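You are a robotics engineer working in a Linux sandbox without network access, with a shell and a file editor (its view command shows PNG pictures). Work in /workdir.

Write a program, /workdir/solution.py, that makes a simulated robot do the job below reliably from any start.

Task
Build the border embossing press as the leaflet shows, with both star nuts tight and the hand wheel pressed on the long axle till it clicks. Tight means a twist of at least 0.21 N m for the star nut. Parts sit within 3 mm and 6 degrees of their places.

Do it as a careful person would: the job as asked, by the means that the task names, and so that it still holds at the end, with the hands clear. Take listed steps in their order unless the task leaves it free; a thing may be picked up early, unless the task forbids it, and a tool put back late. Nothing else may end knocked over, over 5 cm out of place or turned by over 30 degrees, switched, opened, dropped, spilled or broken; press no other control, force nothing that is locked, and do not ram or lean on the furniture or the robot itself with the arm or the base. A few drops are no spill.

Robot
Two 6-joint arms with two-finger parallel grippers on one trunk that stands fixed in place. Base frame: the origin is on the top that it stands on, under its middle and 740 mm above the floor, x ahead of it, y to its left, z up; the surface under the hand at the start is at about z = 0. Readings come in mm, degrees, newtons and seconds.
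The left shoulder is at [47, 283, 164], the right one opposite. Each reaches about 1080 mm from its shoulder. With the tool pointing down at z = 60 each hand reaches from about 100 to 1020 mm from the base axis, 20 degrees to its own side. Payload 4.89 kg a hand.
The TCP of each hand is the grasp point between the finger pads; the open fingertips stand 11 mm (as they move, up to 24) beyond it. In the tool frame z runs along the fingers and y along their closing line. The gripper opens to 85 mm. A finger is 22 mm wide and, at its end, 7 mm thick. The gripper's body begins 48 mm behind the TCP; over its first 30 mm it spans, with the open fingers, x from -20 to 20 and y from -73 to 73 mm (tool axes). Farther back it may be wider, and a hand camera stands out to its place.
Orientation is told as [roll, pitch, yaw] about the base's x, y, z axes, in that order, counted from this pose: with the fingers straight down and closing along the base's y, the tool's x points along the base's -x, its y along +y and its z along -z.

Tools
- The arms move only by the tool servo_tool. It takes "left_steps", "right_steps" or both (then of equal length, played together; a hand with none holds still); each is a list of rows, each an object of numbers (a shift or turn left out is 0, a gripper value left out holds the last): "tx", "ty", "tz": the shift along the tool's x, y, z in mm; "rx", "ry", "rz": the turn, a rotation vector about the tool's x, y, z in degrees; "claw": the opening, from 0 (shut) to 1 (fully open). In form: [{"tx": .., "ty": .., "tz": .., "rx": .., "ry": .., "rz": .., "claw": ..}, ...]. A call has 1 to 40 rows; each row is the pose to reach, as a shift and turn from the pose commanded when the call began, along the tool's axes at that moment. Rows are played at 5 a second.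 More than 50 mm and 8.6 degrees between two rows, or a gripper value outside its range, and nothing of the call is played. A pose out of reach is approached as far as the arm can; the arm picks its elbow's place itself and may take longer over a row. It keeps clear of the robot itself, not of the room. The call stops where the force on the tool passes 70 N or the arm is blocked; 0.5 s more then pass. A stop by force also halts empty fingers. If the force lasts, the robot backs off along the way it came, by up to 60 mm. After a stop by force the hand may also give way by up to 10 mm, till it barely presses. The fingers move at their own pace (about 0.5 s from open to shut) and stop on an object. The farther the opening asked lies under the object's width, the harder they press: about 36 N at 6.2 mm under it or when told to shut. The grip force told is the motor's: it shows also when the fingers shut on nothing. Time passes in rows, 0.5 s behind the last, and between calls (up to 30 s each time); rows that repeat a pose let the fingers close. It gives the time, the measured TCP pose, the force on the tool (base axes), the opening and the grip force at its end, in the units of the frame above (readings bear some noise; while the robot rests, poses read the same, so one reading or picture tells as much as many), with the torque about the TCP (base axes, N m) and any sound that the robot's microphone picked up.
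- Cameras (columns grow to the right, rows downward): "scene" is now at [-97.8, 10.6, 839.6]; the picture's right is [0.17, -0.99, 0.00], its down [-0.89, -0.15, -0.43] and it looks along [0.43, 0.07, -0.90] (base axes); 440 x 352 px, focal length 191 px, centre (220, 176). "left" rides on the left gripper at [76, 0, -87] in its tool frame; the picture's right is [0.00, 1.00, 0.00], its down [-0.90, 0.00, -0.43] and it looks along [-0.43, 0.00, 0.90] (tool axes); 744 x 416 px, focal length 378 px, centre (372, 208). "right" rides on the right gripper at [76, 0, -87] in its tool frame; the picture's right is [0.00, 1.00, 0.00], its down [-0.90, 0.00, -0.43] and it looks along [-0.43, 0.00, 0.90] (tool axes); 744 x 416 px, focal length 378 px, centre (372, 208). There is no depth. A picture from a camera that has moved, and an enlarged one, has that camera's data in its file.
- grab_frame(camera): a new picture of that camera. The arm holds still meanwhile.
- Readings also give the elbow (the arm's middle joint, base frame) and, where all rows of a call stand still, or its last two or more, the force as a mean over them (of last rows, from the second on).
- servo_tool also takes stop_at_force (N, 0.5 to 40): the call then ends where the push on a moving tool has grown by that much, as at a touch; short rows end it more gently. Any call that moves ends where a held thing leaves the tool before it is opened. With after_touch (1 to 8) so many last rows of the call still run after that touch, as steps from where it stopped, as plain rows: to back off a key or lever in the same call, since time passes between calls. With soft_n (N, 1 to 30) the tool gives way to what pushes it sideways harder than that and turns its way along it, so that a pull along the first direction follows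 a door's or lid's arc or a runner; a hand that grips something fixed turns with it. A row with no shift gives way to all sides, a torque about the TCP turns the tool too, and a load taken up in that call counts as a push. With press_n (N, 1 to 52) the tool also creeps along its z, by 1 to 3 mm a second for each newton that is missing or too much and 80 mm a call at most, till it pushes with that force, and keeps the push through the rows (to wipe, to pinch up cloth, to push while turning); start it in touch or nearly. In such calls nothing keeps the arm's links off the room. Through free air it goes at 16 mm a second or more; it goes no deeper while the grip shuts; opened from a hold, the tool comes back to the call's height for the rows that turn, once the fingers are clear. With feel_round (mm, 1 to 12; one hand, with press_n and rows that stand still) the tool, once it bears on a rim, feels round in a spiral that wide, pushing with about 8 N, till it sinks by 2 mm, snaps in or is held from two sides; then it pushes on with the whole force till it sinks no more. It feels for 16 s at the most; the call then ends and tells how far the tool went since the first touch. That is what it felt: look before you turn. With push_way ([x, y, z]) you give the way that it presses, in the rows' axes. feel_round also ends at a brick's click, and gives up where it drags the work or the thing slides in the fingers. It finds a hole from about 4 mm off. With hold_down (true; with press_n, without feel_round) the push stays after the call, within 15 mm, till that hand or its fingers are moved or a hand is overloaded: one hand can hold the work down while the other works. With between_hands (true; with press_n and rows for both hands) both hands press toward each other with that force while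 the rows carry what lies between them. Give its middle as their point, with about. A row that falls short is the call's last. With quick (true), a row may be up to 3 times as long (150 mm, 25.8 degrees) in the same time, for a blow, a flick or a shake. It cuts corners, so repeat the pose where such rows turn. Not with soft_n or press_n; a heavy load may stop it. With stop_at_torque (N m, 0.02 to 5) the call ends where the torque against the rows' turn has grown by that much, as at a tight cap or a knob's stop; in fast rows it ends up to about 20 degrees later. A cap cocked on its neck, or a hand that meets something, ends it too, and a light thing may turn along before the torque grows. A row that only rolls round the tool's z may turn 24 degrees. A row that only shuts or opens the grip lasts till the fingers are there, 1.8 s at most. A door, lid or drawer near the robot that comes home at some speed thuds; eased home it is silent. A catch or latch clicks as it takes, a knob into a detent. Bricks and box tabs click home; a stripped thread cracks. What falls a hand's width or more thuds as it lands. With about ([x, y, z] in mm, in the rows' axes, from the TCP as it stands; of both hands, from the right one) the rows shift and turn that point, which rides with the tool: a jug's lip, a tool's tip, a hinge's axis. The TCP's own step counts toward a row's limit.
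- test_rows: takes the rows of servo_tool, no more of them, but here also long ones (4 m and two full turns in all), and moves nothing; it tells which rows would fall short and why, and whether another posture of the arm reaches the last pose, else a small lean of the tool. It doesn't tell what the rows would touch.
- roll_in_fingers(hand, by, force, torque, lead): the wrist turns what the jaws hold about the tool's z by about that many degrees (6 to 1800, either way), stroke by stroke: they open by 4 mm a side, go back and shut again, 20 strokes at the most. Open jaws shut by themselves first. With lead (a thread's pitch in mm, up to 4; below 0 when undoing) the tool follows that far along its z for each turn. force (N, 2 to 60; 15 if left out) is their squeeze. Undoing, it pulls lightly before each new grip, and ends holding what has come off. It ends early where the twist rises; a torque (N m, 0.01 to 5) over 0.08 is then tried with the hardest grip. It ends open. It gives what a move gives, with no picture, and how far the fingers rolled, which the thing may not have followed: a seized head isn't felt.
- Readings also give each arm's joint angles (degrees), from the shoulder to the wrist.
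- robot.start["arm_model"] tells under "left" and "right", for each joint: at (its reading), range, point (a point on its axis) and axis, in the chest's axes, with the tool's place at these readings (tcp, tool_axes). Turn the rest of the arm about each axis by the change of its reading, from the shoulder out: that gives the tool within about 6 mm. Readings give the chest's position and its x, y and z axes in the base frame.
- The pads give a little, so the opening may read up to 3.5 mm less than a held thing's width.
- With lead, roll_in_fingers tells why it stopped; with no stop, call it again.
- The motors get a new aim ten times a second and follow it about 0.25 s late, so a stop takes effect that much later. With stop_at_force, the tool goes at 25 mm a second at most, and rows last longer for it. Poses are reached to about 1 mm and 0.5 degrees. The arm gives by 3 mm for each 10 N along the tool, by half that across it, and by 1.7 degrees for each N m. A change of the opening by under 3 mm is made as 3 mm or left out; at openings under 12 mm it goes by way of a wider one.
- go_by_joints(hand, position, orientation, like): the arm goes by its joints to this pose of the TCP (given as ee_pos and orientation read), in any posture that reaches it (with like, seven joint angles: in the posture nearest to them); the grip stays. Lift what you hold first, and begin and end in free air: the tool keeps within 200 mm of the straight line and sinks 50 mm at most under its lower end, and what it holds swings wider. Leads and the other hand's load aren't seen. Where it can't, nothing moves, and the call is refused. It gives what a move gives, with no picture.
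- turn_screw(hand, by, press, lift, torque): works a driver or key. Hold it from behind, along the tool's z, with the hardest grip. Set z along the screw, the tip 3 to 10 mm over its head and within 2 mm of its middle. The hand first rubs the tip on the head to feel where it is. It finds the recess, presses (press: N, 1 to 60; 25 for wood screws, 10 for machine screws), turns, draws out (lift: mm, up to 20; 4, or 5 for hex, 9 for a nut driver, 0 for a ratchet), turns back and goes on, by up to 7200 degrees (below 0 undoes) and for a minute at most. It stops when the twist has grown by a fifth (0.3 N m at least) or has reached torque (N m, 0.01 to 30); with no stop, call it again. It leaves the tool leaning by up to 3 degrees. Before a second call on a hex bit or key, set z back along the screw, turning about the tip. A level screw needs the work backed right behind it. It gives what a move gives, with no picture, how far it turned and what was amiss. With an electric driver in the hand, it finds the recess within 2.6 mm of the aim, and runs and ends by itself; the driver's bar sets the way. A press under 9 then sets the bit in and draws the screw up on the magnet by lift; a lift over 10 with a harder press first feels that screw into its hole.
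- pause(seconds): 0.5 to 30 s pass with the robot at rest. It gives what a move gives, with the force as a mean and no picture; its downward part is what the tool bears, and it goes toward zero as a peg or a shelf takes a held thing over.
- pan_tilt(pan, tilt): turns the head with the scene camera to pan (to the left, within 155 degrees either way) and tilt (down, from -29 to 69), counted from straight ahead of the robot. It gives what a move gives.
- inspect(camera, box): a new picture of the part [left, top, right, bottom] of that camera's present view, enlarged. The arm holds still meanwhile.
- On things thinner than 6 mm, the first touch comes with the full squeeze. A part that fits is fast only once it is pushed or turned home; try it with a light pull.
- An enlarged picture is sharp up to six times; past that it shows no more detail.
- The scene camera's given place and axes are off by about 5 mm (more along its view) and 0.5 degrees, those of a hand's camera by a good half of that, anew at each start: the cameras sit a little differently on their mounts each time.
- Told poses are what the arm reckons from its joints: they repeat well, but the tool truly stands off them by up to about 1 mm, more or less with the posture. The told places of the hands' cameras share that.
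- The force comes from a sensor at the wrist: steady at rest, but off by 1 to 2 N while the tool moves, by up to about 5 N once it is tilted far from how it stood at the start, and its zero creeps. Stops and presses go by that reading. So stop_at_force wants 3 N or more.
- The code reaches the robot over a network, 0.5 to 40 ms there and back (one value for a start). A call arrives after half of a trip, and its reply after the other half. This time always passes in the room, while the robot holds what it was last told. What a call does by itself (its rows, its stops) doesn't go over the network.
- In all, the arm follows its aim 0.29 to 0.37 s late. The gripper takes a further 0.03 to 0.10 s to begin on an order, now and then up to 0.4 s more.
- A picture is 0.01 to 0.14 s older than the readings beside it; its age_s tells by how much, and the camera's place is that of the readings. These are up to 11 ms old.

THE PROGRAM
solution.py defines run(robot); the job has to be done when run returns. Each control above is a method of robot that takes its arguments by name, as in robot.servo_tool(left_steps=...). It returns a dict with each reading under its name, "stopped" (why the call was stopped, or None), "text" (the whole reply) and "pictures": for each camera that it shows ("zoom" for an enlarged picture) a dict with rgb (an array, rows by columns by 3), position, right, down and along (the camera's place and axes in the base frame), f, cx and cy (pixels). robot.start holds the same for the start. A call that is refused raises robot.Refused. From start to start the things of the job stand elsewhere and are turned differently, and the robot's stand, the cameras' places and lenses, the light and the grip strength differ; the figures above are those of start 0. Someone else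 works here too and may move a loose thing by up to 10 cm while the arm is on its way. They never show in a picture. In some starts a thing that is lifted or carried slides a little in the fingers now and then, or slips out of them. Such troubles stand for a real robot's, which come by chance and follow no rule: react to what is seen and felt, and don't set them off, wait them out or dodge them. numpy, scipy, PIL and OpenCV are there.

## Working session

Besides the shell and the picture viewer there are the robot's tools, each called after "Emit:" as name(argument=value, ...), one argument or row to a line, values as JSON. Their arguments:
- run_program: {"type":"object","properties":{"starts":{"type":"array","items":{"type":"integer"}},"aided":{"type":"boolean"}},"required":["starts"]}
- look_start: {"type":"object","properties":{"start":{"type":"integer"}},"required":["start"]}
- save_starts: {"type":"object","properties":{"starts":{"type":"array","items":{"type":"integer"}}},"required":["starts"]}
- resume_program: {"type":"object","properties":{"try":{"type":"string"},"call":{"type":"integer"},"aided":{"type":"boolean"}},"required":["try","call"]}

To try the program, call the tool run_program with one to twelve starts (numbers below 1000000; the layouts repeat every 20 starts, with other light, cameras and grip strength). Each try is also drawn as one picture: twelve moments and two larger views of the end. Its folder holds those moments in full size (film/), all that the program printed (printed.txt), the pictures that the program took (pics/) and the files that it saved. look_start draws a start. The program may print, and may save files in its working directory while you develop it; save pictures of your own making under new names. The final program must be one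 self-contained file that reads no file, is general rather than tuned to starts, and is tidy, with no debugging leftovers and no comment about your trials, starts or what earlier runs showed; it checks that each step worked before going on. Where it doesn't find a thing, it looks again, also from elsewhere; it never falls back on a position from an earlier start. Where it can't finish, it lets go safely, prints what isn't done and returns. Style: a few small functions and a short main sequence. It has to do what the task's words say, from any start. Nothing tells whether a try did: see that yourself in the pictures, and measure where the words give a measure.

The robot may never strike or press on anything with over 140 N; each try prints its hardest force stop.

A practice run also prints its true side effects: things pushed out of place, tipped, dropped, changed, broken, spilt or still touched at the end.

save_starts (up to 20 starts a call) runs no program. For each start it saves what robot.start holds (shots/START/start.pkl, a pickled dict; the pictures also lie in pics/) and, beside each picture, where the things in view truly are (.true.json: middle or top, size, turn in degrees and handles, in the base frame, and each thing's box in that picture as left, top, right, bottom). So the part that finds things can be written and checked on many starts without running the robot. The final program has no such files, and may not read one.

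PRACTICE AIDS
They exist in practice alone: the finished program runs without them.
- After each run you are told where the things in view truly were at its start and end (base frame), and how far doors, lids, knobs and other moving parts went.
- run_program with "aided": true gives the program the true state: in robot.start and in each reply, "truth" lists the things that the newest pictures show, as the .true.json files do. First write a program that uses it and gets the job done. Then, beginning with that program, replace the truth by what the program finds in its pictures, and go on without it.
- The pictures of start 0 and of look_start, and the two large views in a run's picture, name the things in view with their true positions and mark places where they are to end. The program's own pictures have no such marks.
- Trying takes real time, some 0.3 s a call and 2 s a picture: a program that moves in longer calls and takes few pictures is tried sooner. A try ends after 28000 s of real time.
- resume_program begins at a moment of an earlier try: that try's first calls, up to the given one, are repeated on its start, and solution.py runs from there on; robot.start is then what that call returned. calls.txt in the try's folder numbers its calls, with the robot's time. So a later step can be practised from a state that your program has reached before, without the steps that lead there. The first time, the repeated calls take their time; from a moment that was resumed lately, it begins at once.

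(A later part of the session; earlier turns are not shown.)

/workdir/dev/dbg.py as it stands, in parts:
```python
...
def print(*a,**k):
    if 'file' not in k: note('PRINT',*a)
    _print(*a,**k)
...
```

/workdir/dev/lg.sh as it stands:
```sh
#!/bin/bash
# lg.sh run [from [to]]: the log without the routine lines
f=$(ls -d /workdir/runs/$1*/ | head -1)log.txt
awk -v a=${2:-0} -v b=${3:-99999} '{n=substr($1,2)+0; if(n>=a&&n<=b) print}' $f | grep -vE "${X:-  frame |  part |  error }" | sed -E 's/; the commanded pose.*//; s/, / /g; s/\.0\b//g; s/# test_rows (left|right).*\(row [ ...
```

Emit:
run_program(
  starts=[169,170,171,172,173,174,175,176,177,178,179,180],
)

```text
start 169: the program ran to its end; ended at 1373 s after 628 calls; force stops 0; side effects: none; picture: runs/049_start169/film.png
truly, at the start (base frame, mm): brass block middle [538.0, 384.0, 17.0], turned -57.0 degrees; brass block middle [340.0, -85.0, 17.0], turned -87.0 degrees; white block middle [232.0, 165.0, 24.0], turned -102.0 degrees; white block middle [181.0, -66.0, 15.0], turned -90.0 degrees; black block middle [320.0, 296.0, 22.0], turned 6.0 degrees; black block middle [230.0, -182.0, 22.0], turned -49.0 degrees; rubber roller middle [490.0, 256.0, 24.0], turned 180.0 degrees; pattern roller middle [420.0, 265.0, 24.0], turned -180.0 degrees; top plate middle [490.0, -175.0, 21.0], turned -90.0 degrees; feed tray middle [523.0, -379.0, 21.0], turned 40.0 degrees; feed tray middle [424.0, 457.0, 30.0], turned 52.0 degrees; hand wheel middle [301.0, -294.0, 32.0], turned -141.0 degrees; star nut middle [392.0, -80.0, 17.0], turned -4.0 degrees; star nut middle [384.0, -230.0, 17.0], turned -166.0 degrees; press leaflet middle [669.0, 68.0, 133.0], turned -91.0 degrees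; napkin middle [431.0, 611.0, 27.0], its own corners [[329.0, 717.0, 45.0], [367.0, 580.0, 0.0], [522.0, 515.0, 8.0], [581.0, 596.0, 15.0]], 23% lying open
truly, at the end (base frame, mm): white block middle [404.0, 104.0, 70.0], turned -90.0 degrees; white block middle [405.0, -2.0, 70.0], turned -89.0 degrees; black block middle [404.0, 104.0, 98.0], turned 90.0 degrees; black block middle [405.0, -3.0, 98.0], turned -90.0 degrees; rubber roller middle [405.0, 43.0, 55.0], turned -180.0 degrees; pattern roller middle [405.0, 50.0, 85.0], turned -180.0 degrees; top plate middle [404.0, 50.0, 116.0], turned -90.0 degrees; feed tray middle [354.0, 51.0, 52.0], turned 90.0 degrees; feed tray middle [454.0, 51.0, 52.0], turned 90.0 degrees; hand wheel middle [406.0, -26.0, 55.0], turned -180.0 degrees; star nut middle [424.0, 104.0, 128.0], turned -32.0 degrees; star nut middle [385.0, -3.0, 128.0], turned -175.0 degrees; napkin middle [431.0, 611.0, 27.0], its own corners [[329.0, 717.0, 45.0], [367.0, 580.0, 0.0], [522.0, 515.0, 8.0], [581.0, 596.0, 15.0]], 23% lying open; gold ribbon reel middle [696.0, -554.0, 30.0], turned 90.0 degrees; pink ribbon reel middle [700.0, -550.0, 10.0], turned 90.0 degrees
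The press is built.

start 170: the program ran to its end; ended at 2012 s after 881 calls; force stops 0; side effects: none; picture: runs/049_start170/film.png
truly, at the start (base frame, mm): brass block middle [488.0, -222.0, 17.0], turned 11.0 degrees; white block middle [233.0, -9.0, 24.0], turned 119.0 degrees; black block middle [181.0, -73.0, 22.0], turned 6.0 degrees; rubber roller middle [440.0, 356.0, 24.0], turned 180.0 degrees; pattern roller middle [370.0, 365.0, 24.0], turned -180.0 degrees; top plate middle [440.0, -75.0, 21.0], turned -90.0 degrees; feed tray middle [292.0, -128.0, 34.0], turned -162.0 degrees; feed tray middle [413.0, 538.0, 34.0], turned -75.0 degrees; hand wheel middle [251.0, -194.0, 32.0], turned -141.0 degrees; star nut middle [477.0, 109.0, 17.0], turned -65.0 degrees; press leaflet middle [621.0, 204.0, 133.0], turned -88.0 degrees; napkin middle [380.0, 711.0, 27.0], its own corners [[278.0, 817.0, 45.0], [317.0, 680.0, 0.0], [472.0, 616.0, 8.0], [531.0, 697.0, 15.0]], 23% lying open; press frame middle [355.0, 150.0, 70.0], turned -90.0 degrees; blue project board middle [335.0, 150.0, 9.0], turned -90.0 degrees; teal ribbon reel middle [670.0, -350.0, 10.0], turned 90.0 degrees
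truly, at the end (base frame, mm): brass block middle [355.0, 204.0, 47.0], turned 90.0 degrees; white block middle [354.0, 204.0, 70.0], turned -90.0 degrees; white block middle [354.0, 97.0, 70.0], turned 90.0 degrees; black block middle [354.0, 204.0, 98.0], turned 90.0 degrees; black block middle [354.0, 97.0, 98.0], turned -90.0 degrees; rubber roller middle [354.0, 143.0, 55.0], turned 180.0 degrees; pattern roller middle [353.0, 150.0, 85.0], turned -180.0 degrees; top plate middle [354.0, 151.0, 116.0], turned -90.0 degrees; feed tray middle [404.0, 150.0, 52.0], turned -90.0 degrees; feed tray middle [305.0, 151.0, 52.0], turned -90.0 degrees; hand wheel middle [354.0, 74.0, 55.0], turned 180.0 degrees; star nut middle [374.0, 203.0, 128.0], turned -61.0 degrees; star nut middle [334.0, 97.0, 128.0], turned 63.0 degrees; napkin middle [380.0, 711.0, 27.0], its own corners [[278.0, 817.0, 45.0], [317.0, 680.0, 0.0], [472.0, 616.0, 8.0], [531.0, 697.0, 15.0]], 23% lying open; gold ribbon reel middle [646.0, -454.0, 30.0], turned 90.0 degrees; pink ribbon reel middle [650.0, -450.0, 10.0], turned 90.0 degrees
Hitch: the brass block has slipped.
Hitch: the brass block has moved.
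Hitch: the brass block was not where it had been.
Hitch: the black block has slipped.
Hitch: the fingers missed the hand wheel.
Hitch: the hand wheel has slipped.
The press is built.

start 171: the program ran to its end; ended at 1828 s after 816 calls; force stops 0; side effects: none; picture: runs/049_start171/film.png
truly, at the start (base frame, mm): brass block middle [480.0, 429.0, 17.0], turned 163.0 degrees; white block middle [336.0, 248.0, 24.0], turned 25.0 degrees; white block middle [268.0, -41.0, 24.0], turned 50.0 degrees; black block middle [279.0, 328.0, 22.0], turned 81.0 degrees; black block middle [176.0, -315.0, 13.0], turned -69.0 degrees; rubber roller middle [490.0, 306.0, 24.0], turned 180.0 degrees; pattern roller middle [420.0, 315.0, 24.0], turned -180.0 degrees; top plate middle [490.0, -125.0, 21.0], turned -90.0 degrees; feed tray middle [537.0, -270.0, 34.0], turned -95.0 degrees; hand wheel middle [301.0, -244.0, 32.0], turned -141.0 degrees; press leaflet middle [677.0, 139.0, 133.0], turned -90.0 degrees; press frame middle [405.0, 100.0, 70.0], turned -90.0 degrees; napkin middle [431.0, 661.0, 27.0], its own corners [[329.0, 767.0, 45.0], [367.0, 630.0, 0.0], [522.0, 565.0, 8.0], [581.0, 646.0, 15.0]], 23% lying open; blue project board middle [385.0, 100.0, 9.0], turned -90.0 degrees; teal ribbon reel middle [720.0, -400.0, 10.0], turned 90.0 degrees
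truly, at the end (base frame, mm): brass block middle [405.0, 47.0, 47.0], turned 90.0 degrees; brass block middle [404.0, 154.0, 47.0], turned -90.0 degrees; white block middle [405.0, 154.0, 70.0], turned 90.0 degrees; white block middle [405.0, 47.0, 70.0], turned 91.0 degrees; black block middle [404.0, 154.0, 98.0], turned 90.0 degrees; black block middle [405.0, 47.0, 98.0], turned 91.0 degrees; rubber roller middle [405.0, 93.0, 55.0], turned -180.0 degrees; pattern roller middle [405.0, 100.0, 85.0], turned 0.0 degrees; top plate middle [404.0, 101.0, 116.0], turned -90.0 degrees; feed tray middle [455.0, 101.0, 52.0], turned -90.0 degrees; feed tray middle [354.0, 100.0, 52.0], turned -90.0 degrees; hand wheel middle [405.0, 24.0, 55.0], turned 1.0 degrees; star nut middle [424.0, 154.0, 128.0], turned -84.0 degrees; star nut middle [385.0, 47.0, 128.0], turned -117.0 degrees; napkin middle [431.0, 661.0, 27.0], its own corners [[329.0, 767.0, 44.0], [367.0, 630.0, 0.0], [522.0, 565.0, 8.0], [581.0, 646.0, 15.0]], 23% lying open; gold ribbon reel middle [696.0, -504.0, 30.0], turned 90.0 degrees
Hitch: the white block has slipped.
Hitch: the feed tray has slipped.
Hitch: the star nut has slipped.
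The press is built.

start 172: the program ran to its end; ended at 1378 s after 614 calls; force stops 0; side effects: none; picture: runs/049_start172/film.png
truly, at the start (base frame, mm): brass block middle [340.0, 185.0, 17.0], turned -93.0 degrees; brass block middle [554.0, -285.0, 16.0], turned 136.0 degrees; white block middle [332.0, 393.0, 24.0], turned 117.0 degrees; white block middle [248.0, -122.0, 24.0], turned -67.0 degrees; black block middle [263.0, 280.0, 22.0], turned 39.0 degrees; black block middle [285.0, -204.0, 22.0], turned 151.0 degrees; rubber roller middle [490.0, 256.0, 24.0], turned 180.0 degrees; pattern roller middle [420.0, 265.0, 24.0], turned -180.0 degrees; top plate middle [490.0, -175.0, 21.0], turned -90.0 degrees; feed tray middle [460.0, -338.0, 34.0], turned -74.0 degrees; feed tray middle [412.0, 429.0, 34.0], turned -90.0 degrees; hand wheel middle [301.0, -294.0, 32.0], turned -141.0 degrees; star nut middle [363.0, -327.0, 17.0], turned -105.0 degrees; press leaflet middle [678.0, 13.0, 133.0], turned -90.0 degrees; press frame middle [405.0, 50.0, 70.0], turned -90.0 degrees; blue project board middle [385.0, 50.0, 9.0], turned -90.0 degrees
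truly, at the end (base frame, mm): brass block middle [405.0, 103.0, 47.0], turned -90.0 degrees; white block middle [404.0, -3.0, 70.0], turned 90.0 degrees; black block middle [404.0, 103.0, 98.0], turned 90.0 degrees; black block middle [405.0, -3.0, 98.0], turned 90.0 degrees; rubber roller middle [405.0, 42.0, 55.0], turned 0.0 degrees; pattern roller middle [404.0, 50.0, 85.0], turned 0.0 degrees; top plate middle [405.0, 50.0, 116.0], turned -90.0 degrees; feed tray middle [354.0, 50.0, 52.0], turned -90.0 degrees; feed tray middle [454.0, 50.0, 52.0], turned -90.0 degrees; hand wheel middle [405.0, -27.0, 55.0], turned 0.0 degrees; star nut middle [425.0, 103.0, 128.0], turned -145.0 degrees; star nut middle [384.0, -3.0, 128.0], turned -103.0 degrees; napkin middle [431.0, 611.0, 27.0], its own corners [[329.0, 717.0, 45.0], [367.0, 580.0, 0.0], [522.0, 515.0, 8.0], [581.0, 596.0, 15.0]], 23% lying open; gold ribbon reel middle [696.0, -554.0, 30.0], turned 90.0 degrees; pink ribbon reel middle [700.0, -550.0, 10.0], turned 90.0 degrees
The press is built.

start 173: the program ran to its end; ended at 1721 s after 776 calls; force stops 0; side effects: none; picture: runs/049_start173/film.png
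truly, at the start (base frame, mm): white block middle [288.0, 19.0, 24.0], turned -166.0 degrees; white block middle [232.0, -255.0, 24.0], turned -174.0 degrees; black block middle [250.0, 128.0, 22.0], turned 144.0 degrees; rubber roller middle [490.0, 106.0, 24.0], turned 180.0 degrees; pattern roller middle [420.0, 115.0, 24.0], turned -180.0 degrees; top plate middle [490.0, -325.0, 21.0], turned -90.0 degrees; feed tray middle [537.0, 247.0, 34.0], turned -166.0 degrees; star nut middle [546.0, -267.0, 17.0], turned 92.0 degrees; star nut middle [527.0, -462.0, 17.0], turned -112.0 degrees; teal ribbon reel middle [720.0, -600.0, 10.0], turned 90.0 degrees; press leaflet middle [678.0, -120.0, 133.0], turned -88.0 degrees; gold ribbon reel middle [696.0, -704.0, 30.0], turned 90.0 degrees; pink ribbon reel middle [700.0, -700.0, 10.0], turned 90.0 degrees; press frame middle [405.0, -100.0, 70.0], turned -90.0 degrees; blue project board middle [385.0, -100.0, 9.0], turned -90.0 degrees
truly, at the end (base frame, mm): brass block middle [405.0, -46.0, 47.0], turned 90.0 degrees; brass block middle [405.0, -153.0, 47.0], turned 90.0 degrees; white block middle [405.0, -46.0, 70.0], turned 90.0 degrees; white block middle [404.0, -153.0, 70.0], turned -90.0 degrees; black block middle [405.0, -46.0, 98.0], turned 90.0 degrees; black block middle [405.0, -153.0, 98.0], turned 90.0 degrees; rubber roller middle [405.0, -107.0, 55.0], turned 0.0 degrees; pattern roller middle [404.0, -100.0, 85.0], turned 0.0 degrees; top plate middle [404.0, -99.0, 116.0], turned 90.0 degrees; feed tray middle [355.0, -100.0, 52.0], turned 90.0 degrees; feed tray middle [454.0, -99.0, 52.0], turned -90.0 degrees; hand wheel middle [405.0, -176.0, 55.0], turned 1.0 degrees; star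 nut middle [424.0, -47.0, 128.0], turned 116.0 degrees; star nut middle [385.0, -153.0, 128.0], turned -105.0 degrees; napkin middle [431.0, 461.0, 27.0], its own corners [[329.0, 567.0, 45.0], [367.0, 430.0, 0.0], [522.0, 366.0, 8.0], [581.0, 447.0, 15.0]], 23% lying open; patterned paper pad middle [665.0, 540.0, 5.0], turned -83.0 degrees
Hitch: the white block has slipped.
Hitch: the black block has slipped.
Hitch: the black block has slipped.
The press is built.

start 174: the program ran to its end; ended at 1472 s after 646 calls; force stops 0; side effects: none; picture: runs/049_start174/film.png
truly, at the start (base frame, mm): brass block middle [350.0, -31.0, 17.0], turned -143.0 degrees; brass block middle [563.0, -153.0, 13.0], turned -128.0 degrees; white block middle [201.0, 259.0, 15.0], turned 155.0 degrees; white block middle [255.0, -47.0, 24.0], turned -134.0 degrees; black block middle [316.0, 405.0, 22.0], turned 112.0 degrees; black block middle [219.0, -345.0, 13.0], turned 105.0 degrees; rubber roller middle [490.0, 306.0, 24.0], turned 180.0 degrees; pattern roller middle [420.0, 315.0, 24.0], turned -180.0 degrees; top plate middle [490.0, -125.0, 21.0], turned -90.0 degrees; feed tray middle [449.0, -287.0, 34.0], turned -17.0 degrees; feed tray middle [535.0, 545.0, 24.0], turned -94.0 degrees; hand wheel middle [301.0, -244.0, 32.0], turned -141.0 degrees; star nut middle [418.0, -57.0, 17.0], turned -132.0 degrees; press leaflet middle [683.0, 96.0, 133.0], turned -90.0 degrees; press frame middle [405.0, 100.0, 70.0], turned -90.0 degrees; blue project board middle [385.0, 100.0, 9.0], turned -90.0 degrees
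truly, at the end (base frame, mm): brass block middle [405.0, 154.0, 47.0], turned -90.0 degrees; white block middle [404.0, 154.0, 70.0], turned -90.0 degrees; white block middle [405.0, 47.0, 70.0], turned -90.0 degrees; black block middle [404.0, 154.0, 98.0], turned 90.0 degrees; black block middle [405.0, 47.0, 98.0], turned -90.0 degrees; rubber roller middle [404.0, 92.0, 55.0], turned 0.0 degrees; pattern roller middle [405.0, 100.0, 85.0], turned -180.0 degrees; top plate middle [405.0, 101.0, 116.0], turned -90.0 degrees; feed tray middle [455.0, 100.0, 52.0], turned -90.0 degrees; feed tray middle [355.0, 100.0, 52.0], turned 90.0 degrees; hand wheel middle [404.0, 23.0, 55.0], turned 180.0 degrees; star nut middle [424.0, 153.0, 128.0], turned -150.0 degrees; star nut middle [385.0, 47.0, 128.0], turned -123.0 degrees; napkin middle [431.0, 661.0, 27.0], its own corners [[330.0, 768.0, 44.0], [367.0, 628.0, 0.0], [523.0, 564.0, 6.0], [581.0, 646.0, 15.0]], 23% lying open; gold ribbon reel middle [696.0, -504.0, 30.0], turned 90.0 degrees; pink ribbon reel middle [700.0, -500.0, 10.0], turned 90.0 degrees
The press is built.

start 175: the program ran to its end; ended at 1672 s after 740 calls; force stops 0; side effects: none; picture: runs/049_start175/film.png
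truly, at the start (base frame, mm): brass block middle [563.0, 393.0, 12.0], turned -11.0 degrees; brass block middle [364.0, -241.0, 17.0], turned -127.0 degrees; white block middle [338.0, 437.0, 24.0], turned -161.0 degrees; white block middle [208.0, -75.0, 20.0], turned -51.0 degrees; black block middle [246.0, 310.0, 22.0], turned -66.0 degrees; black block middle [283.0, -127.0, 22.0], turned 8.0 degrees; rubber roller middle [490.0, 306.0, 24.0], turned 180.0 degrees; pattern roller middle [420.0, 315.0, 24.0], turned -180.0 degrees; top plate middle [490.0, -125.0, 21.0], turned -90.0 degrees; feed tray middle [481.0, -345.0, 24.0], turned -84.0 degrees; feed tray middle [487.0, 450.0, 34.0], turned -176.0 degrees; hand wheel middle [301.0, -244.0, 32.0], turned -141.0 degrees; star nut middle [435.0, -90.0, 17.0], turned -94.0 degrees; star nut middle [567.0, -159.0, 13.0], turned -90.0 degrees; press leaflet middle [673.0, 95.0, 133.0], turned -91.0 degrees; teal ribbon reel middle [720.0, -400.0, 10.0], turned 90.0 degrees
truly, at the end (base frame, mm): brass block middle [403.0, 154.0, 47.0], turned 90.0 degrees; white block middle [403.0, 154.0, 70.0], turned 90.0 degrees; white block middle [404.0, 48.0, 70.0], turned -89.0 degrees; black block middle [403.0, 154.0, 98.0], turned -90.0 degrees; black block middle [404.0, 47.0, 98.0], turned -90.0 degrees; rubber roller middle [404.0, 93.0, 55.0], turned -180.0 degrees; pattern roller middle [404.0, 100.0, 85.0], turned -180.0 degrees; top plate middle [404.0, 101.0, 116.0], turned -90.0 degrees; feed tray middle [354.0, 100.0, 52.0], turned 91.0 degrees; feed tray middle [454.0, 101.0, 52.0], turned 91.0 degrees; hand wheel middle [405.0, 24.0, 55.0], turned 180.0 degrees; star nut middle [424.0, 154.0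, 128.0], turned -88.0 degrees; star nut middle [384.0, 48.0, 128.0], turned -44.0 degrees; napkin middle [431.0, 661.0, 27.0], its own corners [[329.0, 767.0, 45.0], [367.0, 630.0, 0.0], [522.0, 565.0, 8.0], [581.0, 646.0, 15.0]], 23% lying open; gold ribbon reel middle [696.0, -504.0, 30.0], turned 90.0 degrees; pink ribbon reel middle [700.0, -500.0, 10.0], turned 90.0 degrees
Hitch: the white block has moved.
Hitch: the white block was not where it had been.
The press is built.

start 176: the program ran to its end; ended at 1630 s after 728 calls; force stops 0; side effects: none; picture: runs/049_start176/film.png
truly, at the start (base frame, mm): brass block middle [501.0, 369.0, 17.0], turned 26.0 degrees; brass block middle [352.0, -192.0, 17.0], turned -2.0 degrees; white block middle [208.0, 207.0, 20.0], turned -121.0 degrees; white block middle [281.0, -124.0, 24.0], turned -23.0 degrees; black block middle [294.0, 339.0, 22.0], turned -172.0 degrees; black block middle [289.0, -201.0, 22.0], turned 37.0 degrees; rubber roller middle [490.0, 256.0, 24.0], turned 180.0 degrees; pattern roller middle [420.0, 265.0, 24.0], turned -180.0 degrees; top plate middle [490.0, -175.0, 21.0], turned -90.0 degrees; feed tray middle [525.0, -328.0, 34.0], turned -44.0 degrees; feed tray middle [545.0, 481.0, 21.0], turned -47.0 degrees; hand wheel middle [301.0, -294.0, 32.0], turned -141.0 degrees; star nut middle [390.0, -61.0, 17.0], turned 47.0 degrees; star nut middle [396.0, -320.0, 17.0], turned 79.0 degrees; press leaflet middle [675.0, 18.0, 133.0], turned -89.0 degrees; press frame middle [405.0, 50.0, 70.0], turned -90.0 degrees
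truly, at the end (base frame, mm): brass block middle [405.0, 104.0, 47.0], turned 90.0 degrees; white block middle [404.0, 104.0, 70.0], turned -90.0 degrees; white block middle [405.0, -3.0, 70.0], turned -90.0 degrees; black block middle [404.0, 104.0, 98.0], turned -90.0 degrees; black block middle [405.0, -3.0, 98.0], turned 90.0 degrees; rubber roller middle [404.0, 43.0, 55.0], turned 0.0 degrees; pattern roller middle [404.0, 50.0, 85.0], turned 0.0 degrees; top plate middle [404.0, 50.0, 116.0], turned -89.0 degrees; feed tray middle [454.0, 51.0, 52.0], turned -90.0 degrees; feed tray middle [354.0, 51.0, 52.0], turned -90.0 degrees; hand wheel middle [405.0, -26.0, 55.0], turned -180.0 degrees; star nut middle [424.0, 103.0, 128.0], turned 77.0 degrees; star nut middle [384.0, -3.0, 128.0], turned 116.0 degrees; napkin middle [430.0, 610.0, 27.0], its own corners [[329.0, 718.0, 44.0], [367.0, 580.0, 0.0], [521.0, 516.0, 8.0], [581.0, 596.0, 15.0]], 23% lying open; gold ribbon reel middle [696.0, -554.0, 30.0], turned 90.0 degrees; pink ribbon reel middle [700.0, -550.0, 10.0], turned 90.0 degrees
The press is built.

start 177: the program ran to its end; ended at 1559 s after 687 calls; force stops 0; side effects: none; picture: runs/049_start177/film.png
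truly, at the start (base frame, mm): brass block middle [340.0, 185.0, 17.0], turned -93.0 degrees; brass block middle [483.0, -283.0, 17.0], turned 130.0 degrees; white block middle [288.0, 160.0, 24.0], turned -167.0 degrees; white block middle [197.0, -139.0, 11.0], turned 153.0 degrees; black block middle [241.0, 291.0, 22.0], turned 31.0 degrees; black block middle [196.0, -398.0, 13.0], turned -15.0 degrees; rubber roller middle [490.0, 256.0, 24.0], turned 180.0 degrees; pattern roller middle [420.0, 265.0, 24.0], turned -180.0 degrees; top plate middle [490.0, -175.0, 21.0], turned -90.0 degrees; feed tray middle [546.0, -306.0, 34.0], turned -4.0 degrees; feed tray middle [461.0, 485.0, 24.0], turned 93.0 degrees; hand wheel middle [301.0, -294.0, 32.0], turned -141.0 degrees; star nut middle [382.0, -166.0, 17.0], turned -123.0 degrees; star nut middle [376.0, -224.0, 17.0], turned -173.0 degrees; press leaflet middle [672.0, -13.0, 133.0], turned -93.0 degrees; press frame middle [405.0, 50.0, 70.0], turned -90.0 degrees
truly, at the end (base frame, mm): brass block middle [405.0, 104.0, 47.0], turned -90.0 degrees; white block middle [405.0, 104.0, 70.0], turned -90.0 degrees; white block middle [405.0, -3.0, 70.0], turned 90.0 degrees; black block middle [405.0, 103.0, 98.0], turned 90.0 degrees; black block middle [405.0, -3.0, 98.0], turned 90.0 degrees; rubber roller middle [404.0, 42.0, 55.0], turned 0.0 degrees; pattern roller middle [405.0, 50.0, 85.0], turned 0.0 degrees; top plate middle [405.0, 50.0, 116.0], turned -90.0 degrees; feed tray middle [455.0, 50.0, 52.0], turned -90.0 degrees; feed tray middle [355.0, 50.0, 52.0], turned -90.0 degrees; hand wheel middle [405.0, -27.0, 55.0], turned 180.0 degrees; star nut middle [425.0, 103.0, 128.0],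 turned -113.0 degrees; star nut middle [385.0, -3.0, 128.0], turned -173.0 degrees; napkin middle [431.0, 611.0, 27.0], its own corners [[328.0, 717.0, 45.0], [367.0, 580.0, 0.0], [522.0, 515.0, 8.0], [581.0, 596.0, 15.0]], 23% lying open; gold ribbon reel middle [696.0, -554.0, 30.0], turned 90.0 degrees; pink ribbon reel middle [700.0, -550.0, 10.0], turned 90.0 degrees
The press is built.

start 178: the program ran to its end; ended at 1608 s after 719 calls; force stops 0; side effects: none; picture: runs/049_start178/film.png
truly, at the start (base frame, mm): brass block middle [353.0, 288.0, 17.0], turned -147.0 degrees; brass block middle [340.0, -85.0, 17.0], turned -87.0 degrees; white block middle [285.0, 211.0, 24.0], turned -100.0 degrees; white block middle [330.0, -217.0, 24.0], turned 69.0 degrees; black block middle [313.0, 344.0, 22.0], turned 168.0 degrees; black block middle [236.0, -179.0, 22.0], turned 154.0 degrees; rubber roller middle [490.0, 256.0, 24.0], turned 180.0 degrees; pattern roller middle [420.0, 265.0, 24.0], turned -180.0 degrees; top plate middle [490.0, -175.0, 21.0], turned -90.0 degrees; feed tray middle [473.0, -333.0, 34.0], turned 178.0 degrees; feed tray middle [447.0, 492.0, 21.0], turned 26.0 degrees; hand wheel middle [301.0, -294.0, 32.0], turned -141.0 degrees; star nut middle [501.0, -53.0, 17.0], turned -177.0 degrees; press leaflet middle [680.0, -40.0, 133.0], turned -90.0 degrees; press frame middle [405.0, 50.0, 70.0], turned -90.0 degrees; blue project board middle [385.0, 50.0, 9.0], turned -90.0 degrees
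truly, at the end (base frame, mm): brass block middle [408.0, 83.0, 47.0], turned -95.0 degrees; white block middle [409.0, 83.0, 70.0], turned -95.0 degrees; white block middle [400.0, -23.0, 70.0], turned 85.0 degrees; black block middle [408.0, 83.0, 98.0], turned 85.0 degrees; black block middle [400.0, -22.0, 98.0], turned 85.0 degrees; rubber roller middle [403.0, 22.0, 55.0], turned -5.0 degrees; pattern roller middle [404.0, 30.0, 85.0], turned 175.0 degrees; top plate middle [404.0, 31.0, 116.0], turned -95.0 degrees; feed tray middle [453.0, 26.0, 52.0], turned -95.0 degrees; feed tray middle [354.0, 35.0, 52.0], turned -95.0 degrees; hand wheel middle [397.0, -46.0, 55.0], turned -5.0 degrees; star nut middle [428.0, 81.0, 128.0], turned 57.0 degrees; star nut middle [380.0, -21.0, 128.0], turned 8.0 degrees; napkin middle [431.0, 610.0, 27.0], its own corners [[330.0, 718.0, 44.0], [367.0, 579.0, 0.0], [519.0, 516.0, 0.0], [581.0, 596.0, 15.0]], 23% lying open; gold ribbon reel middle [696.0, -554.0, 30.0], turned 90.0 degrees; pink ribbon reel middle [700.0, -550.0, 10.0], turned 90.0 degrees
Hitch: the brass block has slipped.
Hitch: the brass block has slipped.
Hitch: the brass block has shifted in the fingers.
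The press is built.

start 179: the program ran to its end; ended at 1715 s after 779 calls; force stops 0; side effects: none; picture: runs/049_start179/film.png
truly, at the start (base frame, mm): white block middle [256.0, 258.0, 24.0], turned -12.0 degrees; white block middle [280.0, -11.0, 24.0], turned 119.0 degrees; black block middle [305.0, 329.0, 22.0], turned 26.0 degrees; black block middle [283.0, -354.0, 13.0], turned -121.0 degrees; rubber roller middle [490.0, 306.0, 24.0], turned 180.0 degrees; pattern roller middle [420.0, 315.0, 24.0], turned -180.0 degrees; top plate middle [490.0, -125.0, 21.0], turned -90.0 degrees; feed tray middle [501.0, -268.0, 34.0], turned -3.0 degrees; hand wheel middle [301.0, -244.0, 32.0], turned -141.0 degrees; press leaflet middle [673.0, 126.0, 133.0], turned -87.0 degrees; press frame middle [405.0, 100.0, 70.0], turned -90.0 degrees; blue project board middle [385.0, 100.0, 9.0], turned -90.0 degrees; teal ribbon reel middle [720.0, -400.0, 10.0], turned 90.0 degrees
truly, at the end (base frame, mm): brass block middle [405.0, 154.0, 47.0], turned -90.0 degrees; white block middle [404.0, 154.0, 70.0], turned -90.0 degrees; white block middle [405.0, 48.0, 70.0], turned 90.0 degrees; black block middle [405.0, 154.0, 98.0], turned -90.0 degrees; black block middle [404.0, 47.0, 98.0], turned -90.0 degrees; rubber roller middle [405.0, 93.0, 55.0], turned 0.0 degrees; pattern roller middle [404.0, 100.0, 85.0], turned 0.0 degrees; top plate middle [404.0, 101.0, 116.0], turned -90.0 degrees; feed tray middle [454.0, 101.0, 52.0], turned -89.0 degrees; feed tray middle [354.0, 100.0, 52.0], turned -90.0 degrees; hand wheel middle [405.0, 24.0, 55.0], turned 1.0 degrees; star nut middle [424.0, 153.0, 128.0], turned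 73.0 degrees; star nut middle [385.0, 47.0, 128.0], turned -42.0 degrees; napkin middle [431.0, 661.0, 27.0], its own corners [[329.0, 767.0, 45.0], [367.0, 630.0, 0.0], [522.0, 565.0, 8.0], [581.0, 646.0, 15.0]], 23% lying open; gold ribbon reel middle [696.0, -504.0, 30.0], turned 90.0 degrees; pink ribbon reel middle [700.0, -500.0, 10.0], turned 90.0 degrees
Hitch: the white block has slipped.
Hitch: the feed tray has slipped.
Hitch: the feed tray has slipped.
The press is built.

start 180: the program ran to its end; ended at 1472 s after 637 calls; force stops 0; side effects: none; picture: runs/049_start180/film.png
truly, at the start (base frame, mm): brass block middle [290.0, 185.0, 17.0], turned -93.0 degrees; brass block middle [310.0, -106.0, 17.0], turned 79.0 degrees; white block middle [269.0, -58.0, 24.0], turned -64.0 degrees; white block middle [283.0, -160.0, 24.0], turned 161.0 degrees; black block middle [223.0, 291.0, 22.0], turned 176.0 degrees; black block middle [200.0, -195.0, 22.0], turned 129.0 degrees; rubber roller middle [440.0, 256.0, 24.0], turned 180.0 degrees; pattern roller middle [370.0, 265.0, 24.0], turned -180.0 degrees; top plate middle [440.0, -175.0, 21.0], turned -90.0 degrees; feed tray middle [330.0, -286.0, 34.0], turned 6.0 degrees; feed tray middle [300.0, 384.0, 34.0], turned -19.0 degrees; hand wheel middle [251.0, -294.0, 32.0], turned -141.0 degrees; star nut middle [469.0, -44.0, 17.0], turned -40.0 degrees; star nut middle [416.0, -289.0, 17.0], turned 39.0 degrees; press leaflet middle [624.0, 102.0, 133.0], turned -91.0 degrees; press frame middle [355.0, 50.0, 70.0], turned -90.0 degrees
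truly, at the end (base frame, mm): brass block middle [354.0, 104.0, 47.0], turned -89.0 degrees; white block middle [354.0, -2.0, 70.0], turned 91.0 degrees; black block middle [353.0, 104.0, 98.0], turned -89.0 degrees; black block middle [354.0, -2.0, 98.0], turned 91.0 degrees; rubber roller middle [354.0, 43.0, 55.0], turned 0.0 degrees; pattern roller middle [353.0, 51.0, 85.0], turned 0.0 degrees; top plate middle [354.0, 50.0, 116.0], turned -89.0 degrees; feed tray middle [404.0, 51.0, 52.0], turned 90.0 degrees; feed tray middle [304.0, 51.0, 52.0], turned -90.0 degrees; hand wheel middle [354.0, -26.0, 55.0], turned 0.0 degrees; star nut middle [374.0, 104.0, 128.0], turned -81.0 degrees; star nut middle [335.0, -2.0, 128.0], turned 34.0 degrees; napkin middle [381.0, 611.0, 27.0], its own corners [[279.0, 717.0, 45.0], [317.0, 580.0, 0.0], [472.0, 515.0, 8.0], [531.0, 596.0, 15.0]], 23% lying open; gold ribbon reel middle [646.0, -554.0, 30.0], turned 90.0 degrees; pink ribbon reel middle [650.0, -550.0, 10.0], turned 90.0 degrees; teal ribbon reel middle [670.0, -450.0, 10.0], turned 90.0 degrees
The press is built.
```

```bash
cd /workdir; X='  frame \[-?[01]\.?[0-9]? -?[01]|  error |test|  part ' dev/lg.sh 049_start178 78 290 | cut -c1-200 | head -90
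```

```text
[78] found top plate 0.85 [489.8 -176.1 25.1] [-0 0 0]
[78] found white block 0.84 [284.7 209.1 25.2] [0 0 170]
[78] found brass block 0.83 [339.9 -85.9 18.1] [-0 0 3]
[78] found feed tray 0.81 [446.6 490.3 22.6] [-36 -57 -57]
[78] found star nut 0.8 [501.3 -53.9 18] [0 -2 16]
[78] found white block 0.79 [330 -217.9 24.7] [0 -1 159]
[78] found brass block 0.78 [352.7 286.4 18.1] [1 -3 123]
[78] found black block 0.74 [312.9 342.3 23.7] [1 -0 78]
[78] found feed tray 0.73 [472.9 -333.9 35.6] [0 0 88]
[78] found star nut 0.73 [384.8 -278.7 18.7] [3 3 36]
[78] found rubber roller 0.7 [490 263.5 24.1] [1 6 0]
[78] found hand wheel 0.69 [300.7 -295.2 34.2] [-2 2 0]
[78] found black block 0.66 [237.2 -179.9 26.9] [-0 1 64]
[86] doubt [420.3 263.2 23.3] ['pattern roller'] 0.73
[86] found pattern roller 0.73 [420.2 263.4 23.1] [-0 -51 0]
[92] examined black block 1 0 0
[92] examined brass block 2 0.95 [0.6 0.2 -0.9]
[95] hover left 21 [-4 0 19.3] [0 -0 -57] 37 [0.4 0.3 -0.1 -0.3 0.1 -0] 0.96
[97] down [0.3 0 -0.5 0.2 0.1 0.1] [0 -0.5 0.8] None
[99] shut 20.9 [0.3 -0.5 0.7]
[107]   frame [-0.1 -0.4 1.2 -0 -0 0] [0.81 1136.8]
[107]   frame [0.2 -0.6 -0.9 0 -0 -0] [0.86 238.95]
[111]   frame [-0.1 -0.4 1.1 -0.1 0 -0] [0.82 1115.81]
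[111]   frame [0 -0.5 -0.7 0 0 -0] [0.87 270.6]
[112] in [0 0 0] [0.3 0.1 -0.7 -0.3 0.1 -0.1] [0.3 -0.7 1.2]
[116]   frame [-0.4 -0.1 0.8 0.1 0.1 0] [0.84 751.8]
[116]   frame [-0 -0.2 -1.2 0 0 -0.1] [0.87 840.1]
[116] check brass block [0.2 0.3 -1 0 0.2 0.1] True
[116] SAVED 1 real 570 cpu 92
[124] examined brass block 2 0.94 [0.2 0.5 -2]
[127] hover right 21 [4 0 19.3] [0 -0 3] 37 [0.1 0.2 0.1 -0.2 0.1 0] 0.97
[129] down [-0.5 -0.1 0.1 0 0.1 -0.1] [0.2 0.2 0.7] None
[131] shut 20.9 [0.2 0.1 0.7]
[139]   frame [-0.5 0.8 0 -0.1 -0 0] [0.81 960.4]
[139]   frame [0.3 -0.7 0.8 0 0 -0] [0.79 261.94]
[145]   frame [-0.2 1 0.4 0 -0.1 -0.1] [0.86 926.06]
[145]   frame [0.3 -0.6 0.7 0 0 -0] [0.82 382.98]
[148] PRINT Hitch: the brass block has slipped.
[148] TRACE 
[152]   # servo_tool stopped in row 5 (right hand): the held thing left the tool
[152] PRINT Hitch: the brass block has slipped.
[152] TRACE 
[153] missing ['brass block']
[166]   heap [393.2 -19.2 50.2] 12 14
[166] found brass block 0.68 [399.8 -24.1 46] [-3 0 175]
[166]   heap [392 -21 28] 1 2
[177] frame [-1 -20.3 0 0 -0 -4.4] 0.78 0.22
[177]   frame [0.1 -0 0.5 -0.1 0 -0] [0.85 1571.19]
[177]   frame [0 0.1 0.8 -0 -0.1 0] [0.85 1627.66]
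[177]   frame [0 0 0.3 0 -0 -0] [0.85 1417.74]
[177] review brass block 0.82 5.87
[183] examined brass block 2 0.85 [0.3 1.3 0.2]
[183] check brass block [0.2 1.7 -1.6 0.7 -0.1 0.1] False
[188] down [-0.8 0 0.4 0.1 0 -0] [0.6 0.2 0.5] None
[190] shut 20.9 [0.7 0.1 0.4]
[198]   frame [0.6 1.4 -0.1 -0.1 -0 -0] [0.88 905.84]
[198]   frame [0.3 0.2 -0.1 -0 0 0.1] [0.8 321.91]
[198] PRINT Hitch: the brass block has shifted in the fingers.
[198] TRACE 
[203] set down [-1.1 -0.1 0.6 -0 -0.1 -0] [0.4 0.1 1.2]
[218] frame [0.1 -0 0 -0 -0 0] 0.79 0.78
[218]   frame [0.2 -0 0.5 -0.1 -0 0] [0.83 1564.89]
[218]   frame [0.2 0.1 0.9 -0.1 -0.1 0] [0.85 1612.95]
[218]   frame [0 0.2 0.1 0 -0 -0] [0.86 1515.29]
[218] review brass block 0.77 5.9
[224] examined brass block 2 0.96 [1.6 -1.9 -1.2]
[227] hover right 21 [4 0 19.3] [-1 -0 30] 37 [-0.3 0 -0.1 -0 0.2 -0.1] 0.96
[229] down [-0.5 0.2 -0 0.2 -0.3 0.1] [0 -0.2 0.1] None
[231] shut 20.9 [0.2 0.4 0.5]
[239]   frame [-0.3 1.5 0.1 -0 -0 -0.1] [0.83 955.12]
[239]   frame [0.4 -0.3 0.5 -0 -0 0] [0.86 252.29]
[245]   frame [-0.1 1.5 0.3 -0 -0.1 -0.1] [0.86 914.22]
[245]   frame [0.5 -0.3 0.5 -0 -0 -0] [0.87 339.72]
[246] in [0 0 0] [-0.3 0.4 0.1 0.3 0 0] [0.3 -0.2 0.4]
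[250]   frame [-0.2 1.6 0.5 -0 0 -0] [0.88 739.37]
[250]   frame [0.4 -0.1 0.5 -0.1 0 0] [0.85 946.47]
[250] check brass block [-0.2 0.6 -0.7 0.1 -0.1 0.1] True
[250] SAVED 2 real 1030 cpu 171
[259] examined rubber roller 2 0.75 [0.4 0.1 -0.3]
[262] hover left 29 [0 0 14.6] [-3 2 -90] 45 [0 0.3 -0.1 0.2 2.6 -0.1] 0.77
[264] down [0.6 -1 -0.2 -0.1 -0.4 -0] [-0.7 -0.4 0.8] None
[266] shut 28.8 [-4.6 -0.7 4.8]
[274]   frame [0.1 0.9 1 0 -0.1 -0] [0.9 1075.16]
[274]   frame [0.4 0.3 -0.5 -0.1 -0.1 0] [0.81 571.5]
[279]   frame [0.3 1.1 1.2 -0 0 -0] [0.91 839.14]
[279]   frame [0.4 1.1 -0.9 -0 -0 0] [0.87 1014.51]
[281] in [0 0 0] [0.3 -0.5 -0.8 -0.3 -0.4 -0.1] [-0.7 -0.1 1.5]
[285]   frame [-0.1 0.9 0.4 -0 0.1 0] [0.9 1057.26]
[285]   frame [0.3 1 -0.9 -0 -0.1 -0] [0.85 1232.53]
[285] check rubber roller [-0.3 -0.1 -0.7 -0.2 0 -0.2] True
```

```bash
cd /workdir; sed -n 143,156p runs/049_start178/calls.txt; awk '{n=substr($1,2)+0; if(n>=139&&n<=153) print}' runs/049_start178/log.txt | cut -c1-300; cp solution.py /tmp/dev_solution.py; cat > solution.py <<'E'
import numpy as np, cv2
def run(robot):
    s=robot.start
    print({k:v for k,v in s.items() if k.startswith('right') or k in('stopped','heard')})
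    r=robot.pause(seconds=1); print(r['text'])
    r=robot.inspect(camera='left',box=[272,150,472,262]); cv2.imwrite('l.png',r['pictures']['zoom']['rgb'][::-1,::-1,::-1])
    r=robot.grab_frame(camera='right'); cv2.imwrite('r.png',r['pictures']['right']['rgb'][::-1,::-1,::-1])
E
```

```text
143 256.3 s pause
144 256.3 s inspect
145 256.3 s inspect
146 259.2 s servo_tool
147 260.2 s servo_tool
148 263.4 s servo_tool
149 263.4 s test_rows
150 267.7 s servo_tool
151 267.8 s test_rows
152 269.3 s servo_tool
153 271.1 s servo_tool
154 271.5 s test_rows
155 274.9 s servo_tool
156 274.9 s test_rows
[139]   frame [-0.5, 0.8, 0.0, -0.1, -0.0, 0.0] [0.81, 960.4]
[139]   frame [0.3, -0.7, 0.8, 0.0, 0.0, -0.0] [0.79, 261.94]
[139]   part [0.0, -1.2, 1.2, -0.1, 0.3, -0.1] [[0.91, 188.83], [0.83, 107.05]]
[142]   error [0.2, 1.1, -21.2, 0.2, -0.3, 0.3] [0.4, -0.2, 0.4, -0.2, 0.1, 0.3]
[145]   frame [-0.2, 1.0, 0.4, 0.0, -0.1, -0.1] [0.86, 926.06]
[145]   frame [0.3, -0.6, 0.7, 0.0, 0.0, -0.0] [0.82, 382.98]
[145]   part [-0.2, -0.1, 0.1, -0.1, 0.5, -0.1] [[0.92, 179.93], [0.77, 105.97]]
[147]   error [0.5, -0.1, 0.3, -0.1, -0.4, 0.4] [0.4, -0.0, 0.1, 0.3, 0.1, -0.1]
[148] PRINT Hitch: the brass block has slipped.
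[148] TRACE 
[152]   # servo_tool stopped in row 5 (right hand): the held thing left the tool; the commanded pose is now the measured one
[152] PRINT Hitch: the brass block has slipped.
[152] TRACE 
[153] missing ['brass block']
```

Emit:
resume_program(
  try="049_start178",
  call=148,
)

```text
start 178: the program ran to its end; ended at 265 s after 3 calls; force stops 0; side effects: press frame is still touched; picture: runs/050_start178/film.png
truly, at the start (base frame, mm): brass block middle [353.0, 288.0, 17.0], turned -147.0 degrees; brass block middle [340.0, -85.0, 17.0], turned -87.0 degrees; white block middle [285.0, 211.0, 24.0], turned -100.0 degrees; white block middle [330.0, -217.0, 24.0], turned 69.0 degrees; black block middle [313.0, 344.0, 22.0], turned 168.0 degrees; black block middle [236.0, -179.0, 22.0], turned 154.0 degrees; rubber roller middle [490.0, 256.0, 24.0], turned 180.0 degrees; pattern roller middle [420.0, 265.0, 24.0], turned -180.0 degrees; top plate middle [490.0, -175.0, 21.0], turned -90.0 degrees; feed tray middle [473.0, -333.0, 34.0], turned 178.0 degrees; feed tray middle [447.0, 492.0, 21.0], turned 26.0 degrees; hand wheel middle [301.0, -294.0, 32.0], turned -141.0 degrees; star nut middle [501.0, -53.0, 17.0], turned -177.0 degrees; press leaflet middle [680.0, -40.0, 133.0], turned -90.0 degrees; press frame middle [405.0, 50.0, 70.0], turned -90.0 degrees; blue project board middle [385.0, 50.0, 9.0], turned -90.0 degrees
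truly, at the end (base frame, mm): brass block middle [405.0, 103.0, 47.0], turned -90.0 degrees; brass block middle [405.0, -3.0, 47.0], turned -90.0 degrees; white block middle [285.0, 211.0, 24.0], turned -100.0 degrees; white block middle [330.0, -217.0, 24.0], turned 69.0 degrees; black block middle [313.0, 344.0, 22.0], turned 168.0 degrees; black block middle [236.0, -179.0, 22.0], turned 154.0 degrees; rubber roller middle [490.0, 256.0, 24.0], turned 180.0 degrees; pattern roller middle [420.0, 265.0, 24.0], turned -180.0 degrees; top plate middle [490.0, -175.0, 21.0], turned -90.0 degrees; feed tray middle [473.0, -333.0, 34.0], turned 178.0 degrees; feed tray middle [447.0, 492.0, 21.0], turned 26.0 degrees; hand wheel middle [301.0, -294.0, 32.0], turned -141.0 degrees; star nut middle [501.0, -53.0, 17.0], turned -177.0 degrees; star nut middle [385.0, -278.0, 17.0], turned -4.0 degrees; press frame middle [405.0, 50.0, 70.0], turned -90.0 degrees; blue project board middle [385.0, 50.0, 9.0], turned -90.0 degrees
{'stopped': "stopped in row 13 (right hand): the force on the tool changed by as much as was asked; the commanded pose now lies on the row's line, as far along as the tool got", 'right_ee_pos': [408.2, -3.0, 88.6], 'right_orientation': [-0.2, -0.8, 0.2], 'right_force': [0.0, -0.1, 1.2], 'right_ft_torque': [-0.06, -0.05, 0.0], 'right_finger_gap': 14.0, 'right_grasp_force': 32.7, 'right_joint angles': [36.2, 16.0, 0.0, 112.2, 128.7, 90.7, 36.0], 'right_elbow': [151.1, -345.1, 572.8], "right joints allow a turn about the tool's z of": [140.0, -210.0]}
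clock: 264.9
left_ee_pos: [447.5, 155.8, 256.7]
left_orientation: [0.1, -34.6, -105.3]
left_force: [0.9, 1.3, 1.3]
left_mean force: [0.87, 1.22, 1.24]
left_ft_torque: [-0.06, 0.05, -0.02]
left_finger_gap: 85.1
left_grasp_force: 0.1
left_joint angles: [-0.3, -7.0, 0.0, 113.5, 96.1, 56.8, -108.7]
left_elbow: [9.0, 413.0, 585.9]
right_ee_pos: [408.2, -3.0, 88.6]
right_orientation: [-0.3, -0.7, 0.2]
right_force: [0.0, -0.3, 0.6]
right_mean force: [-0.03, -0.09, 0.93]
right_ft_torque: [0.12, -0.02, -0.04]
right_finger_gap: 14.0
right_grasp_force: 32.5
right_joint angles: [36.2, 16.0, 0.0, 112.2, 128.6, 90.6, 36.0]
right_elbow: [151.1, -345.0, 572.2]
chest position: [-0.1, 0.0, 164.1]
chest axes: [[1.0, 0.0, 0.0], [0.0, 1.0, 0.0], [0.0, 0.0, 1.0]]
head pan, tilt: [5.2, 60.6]
```

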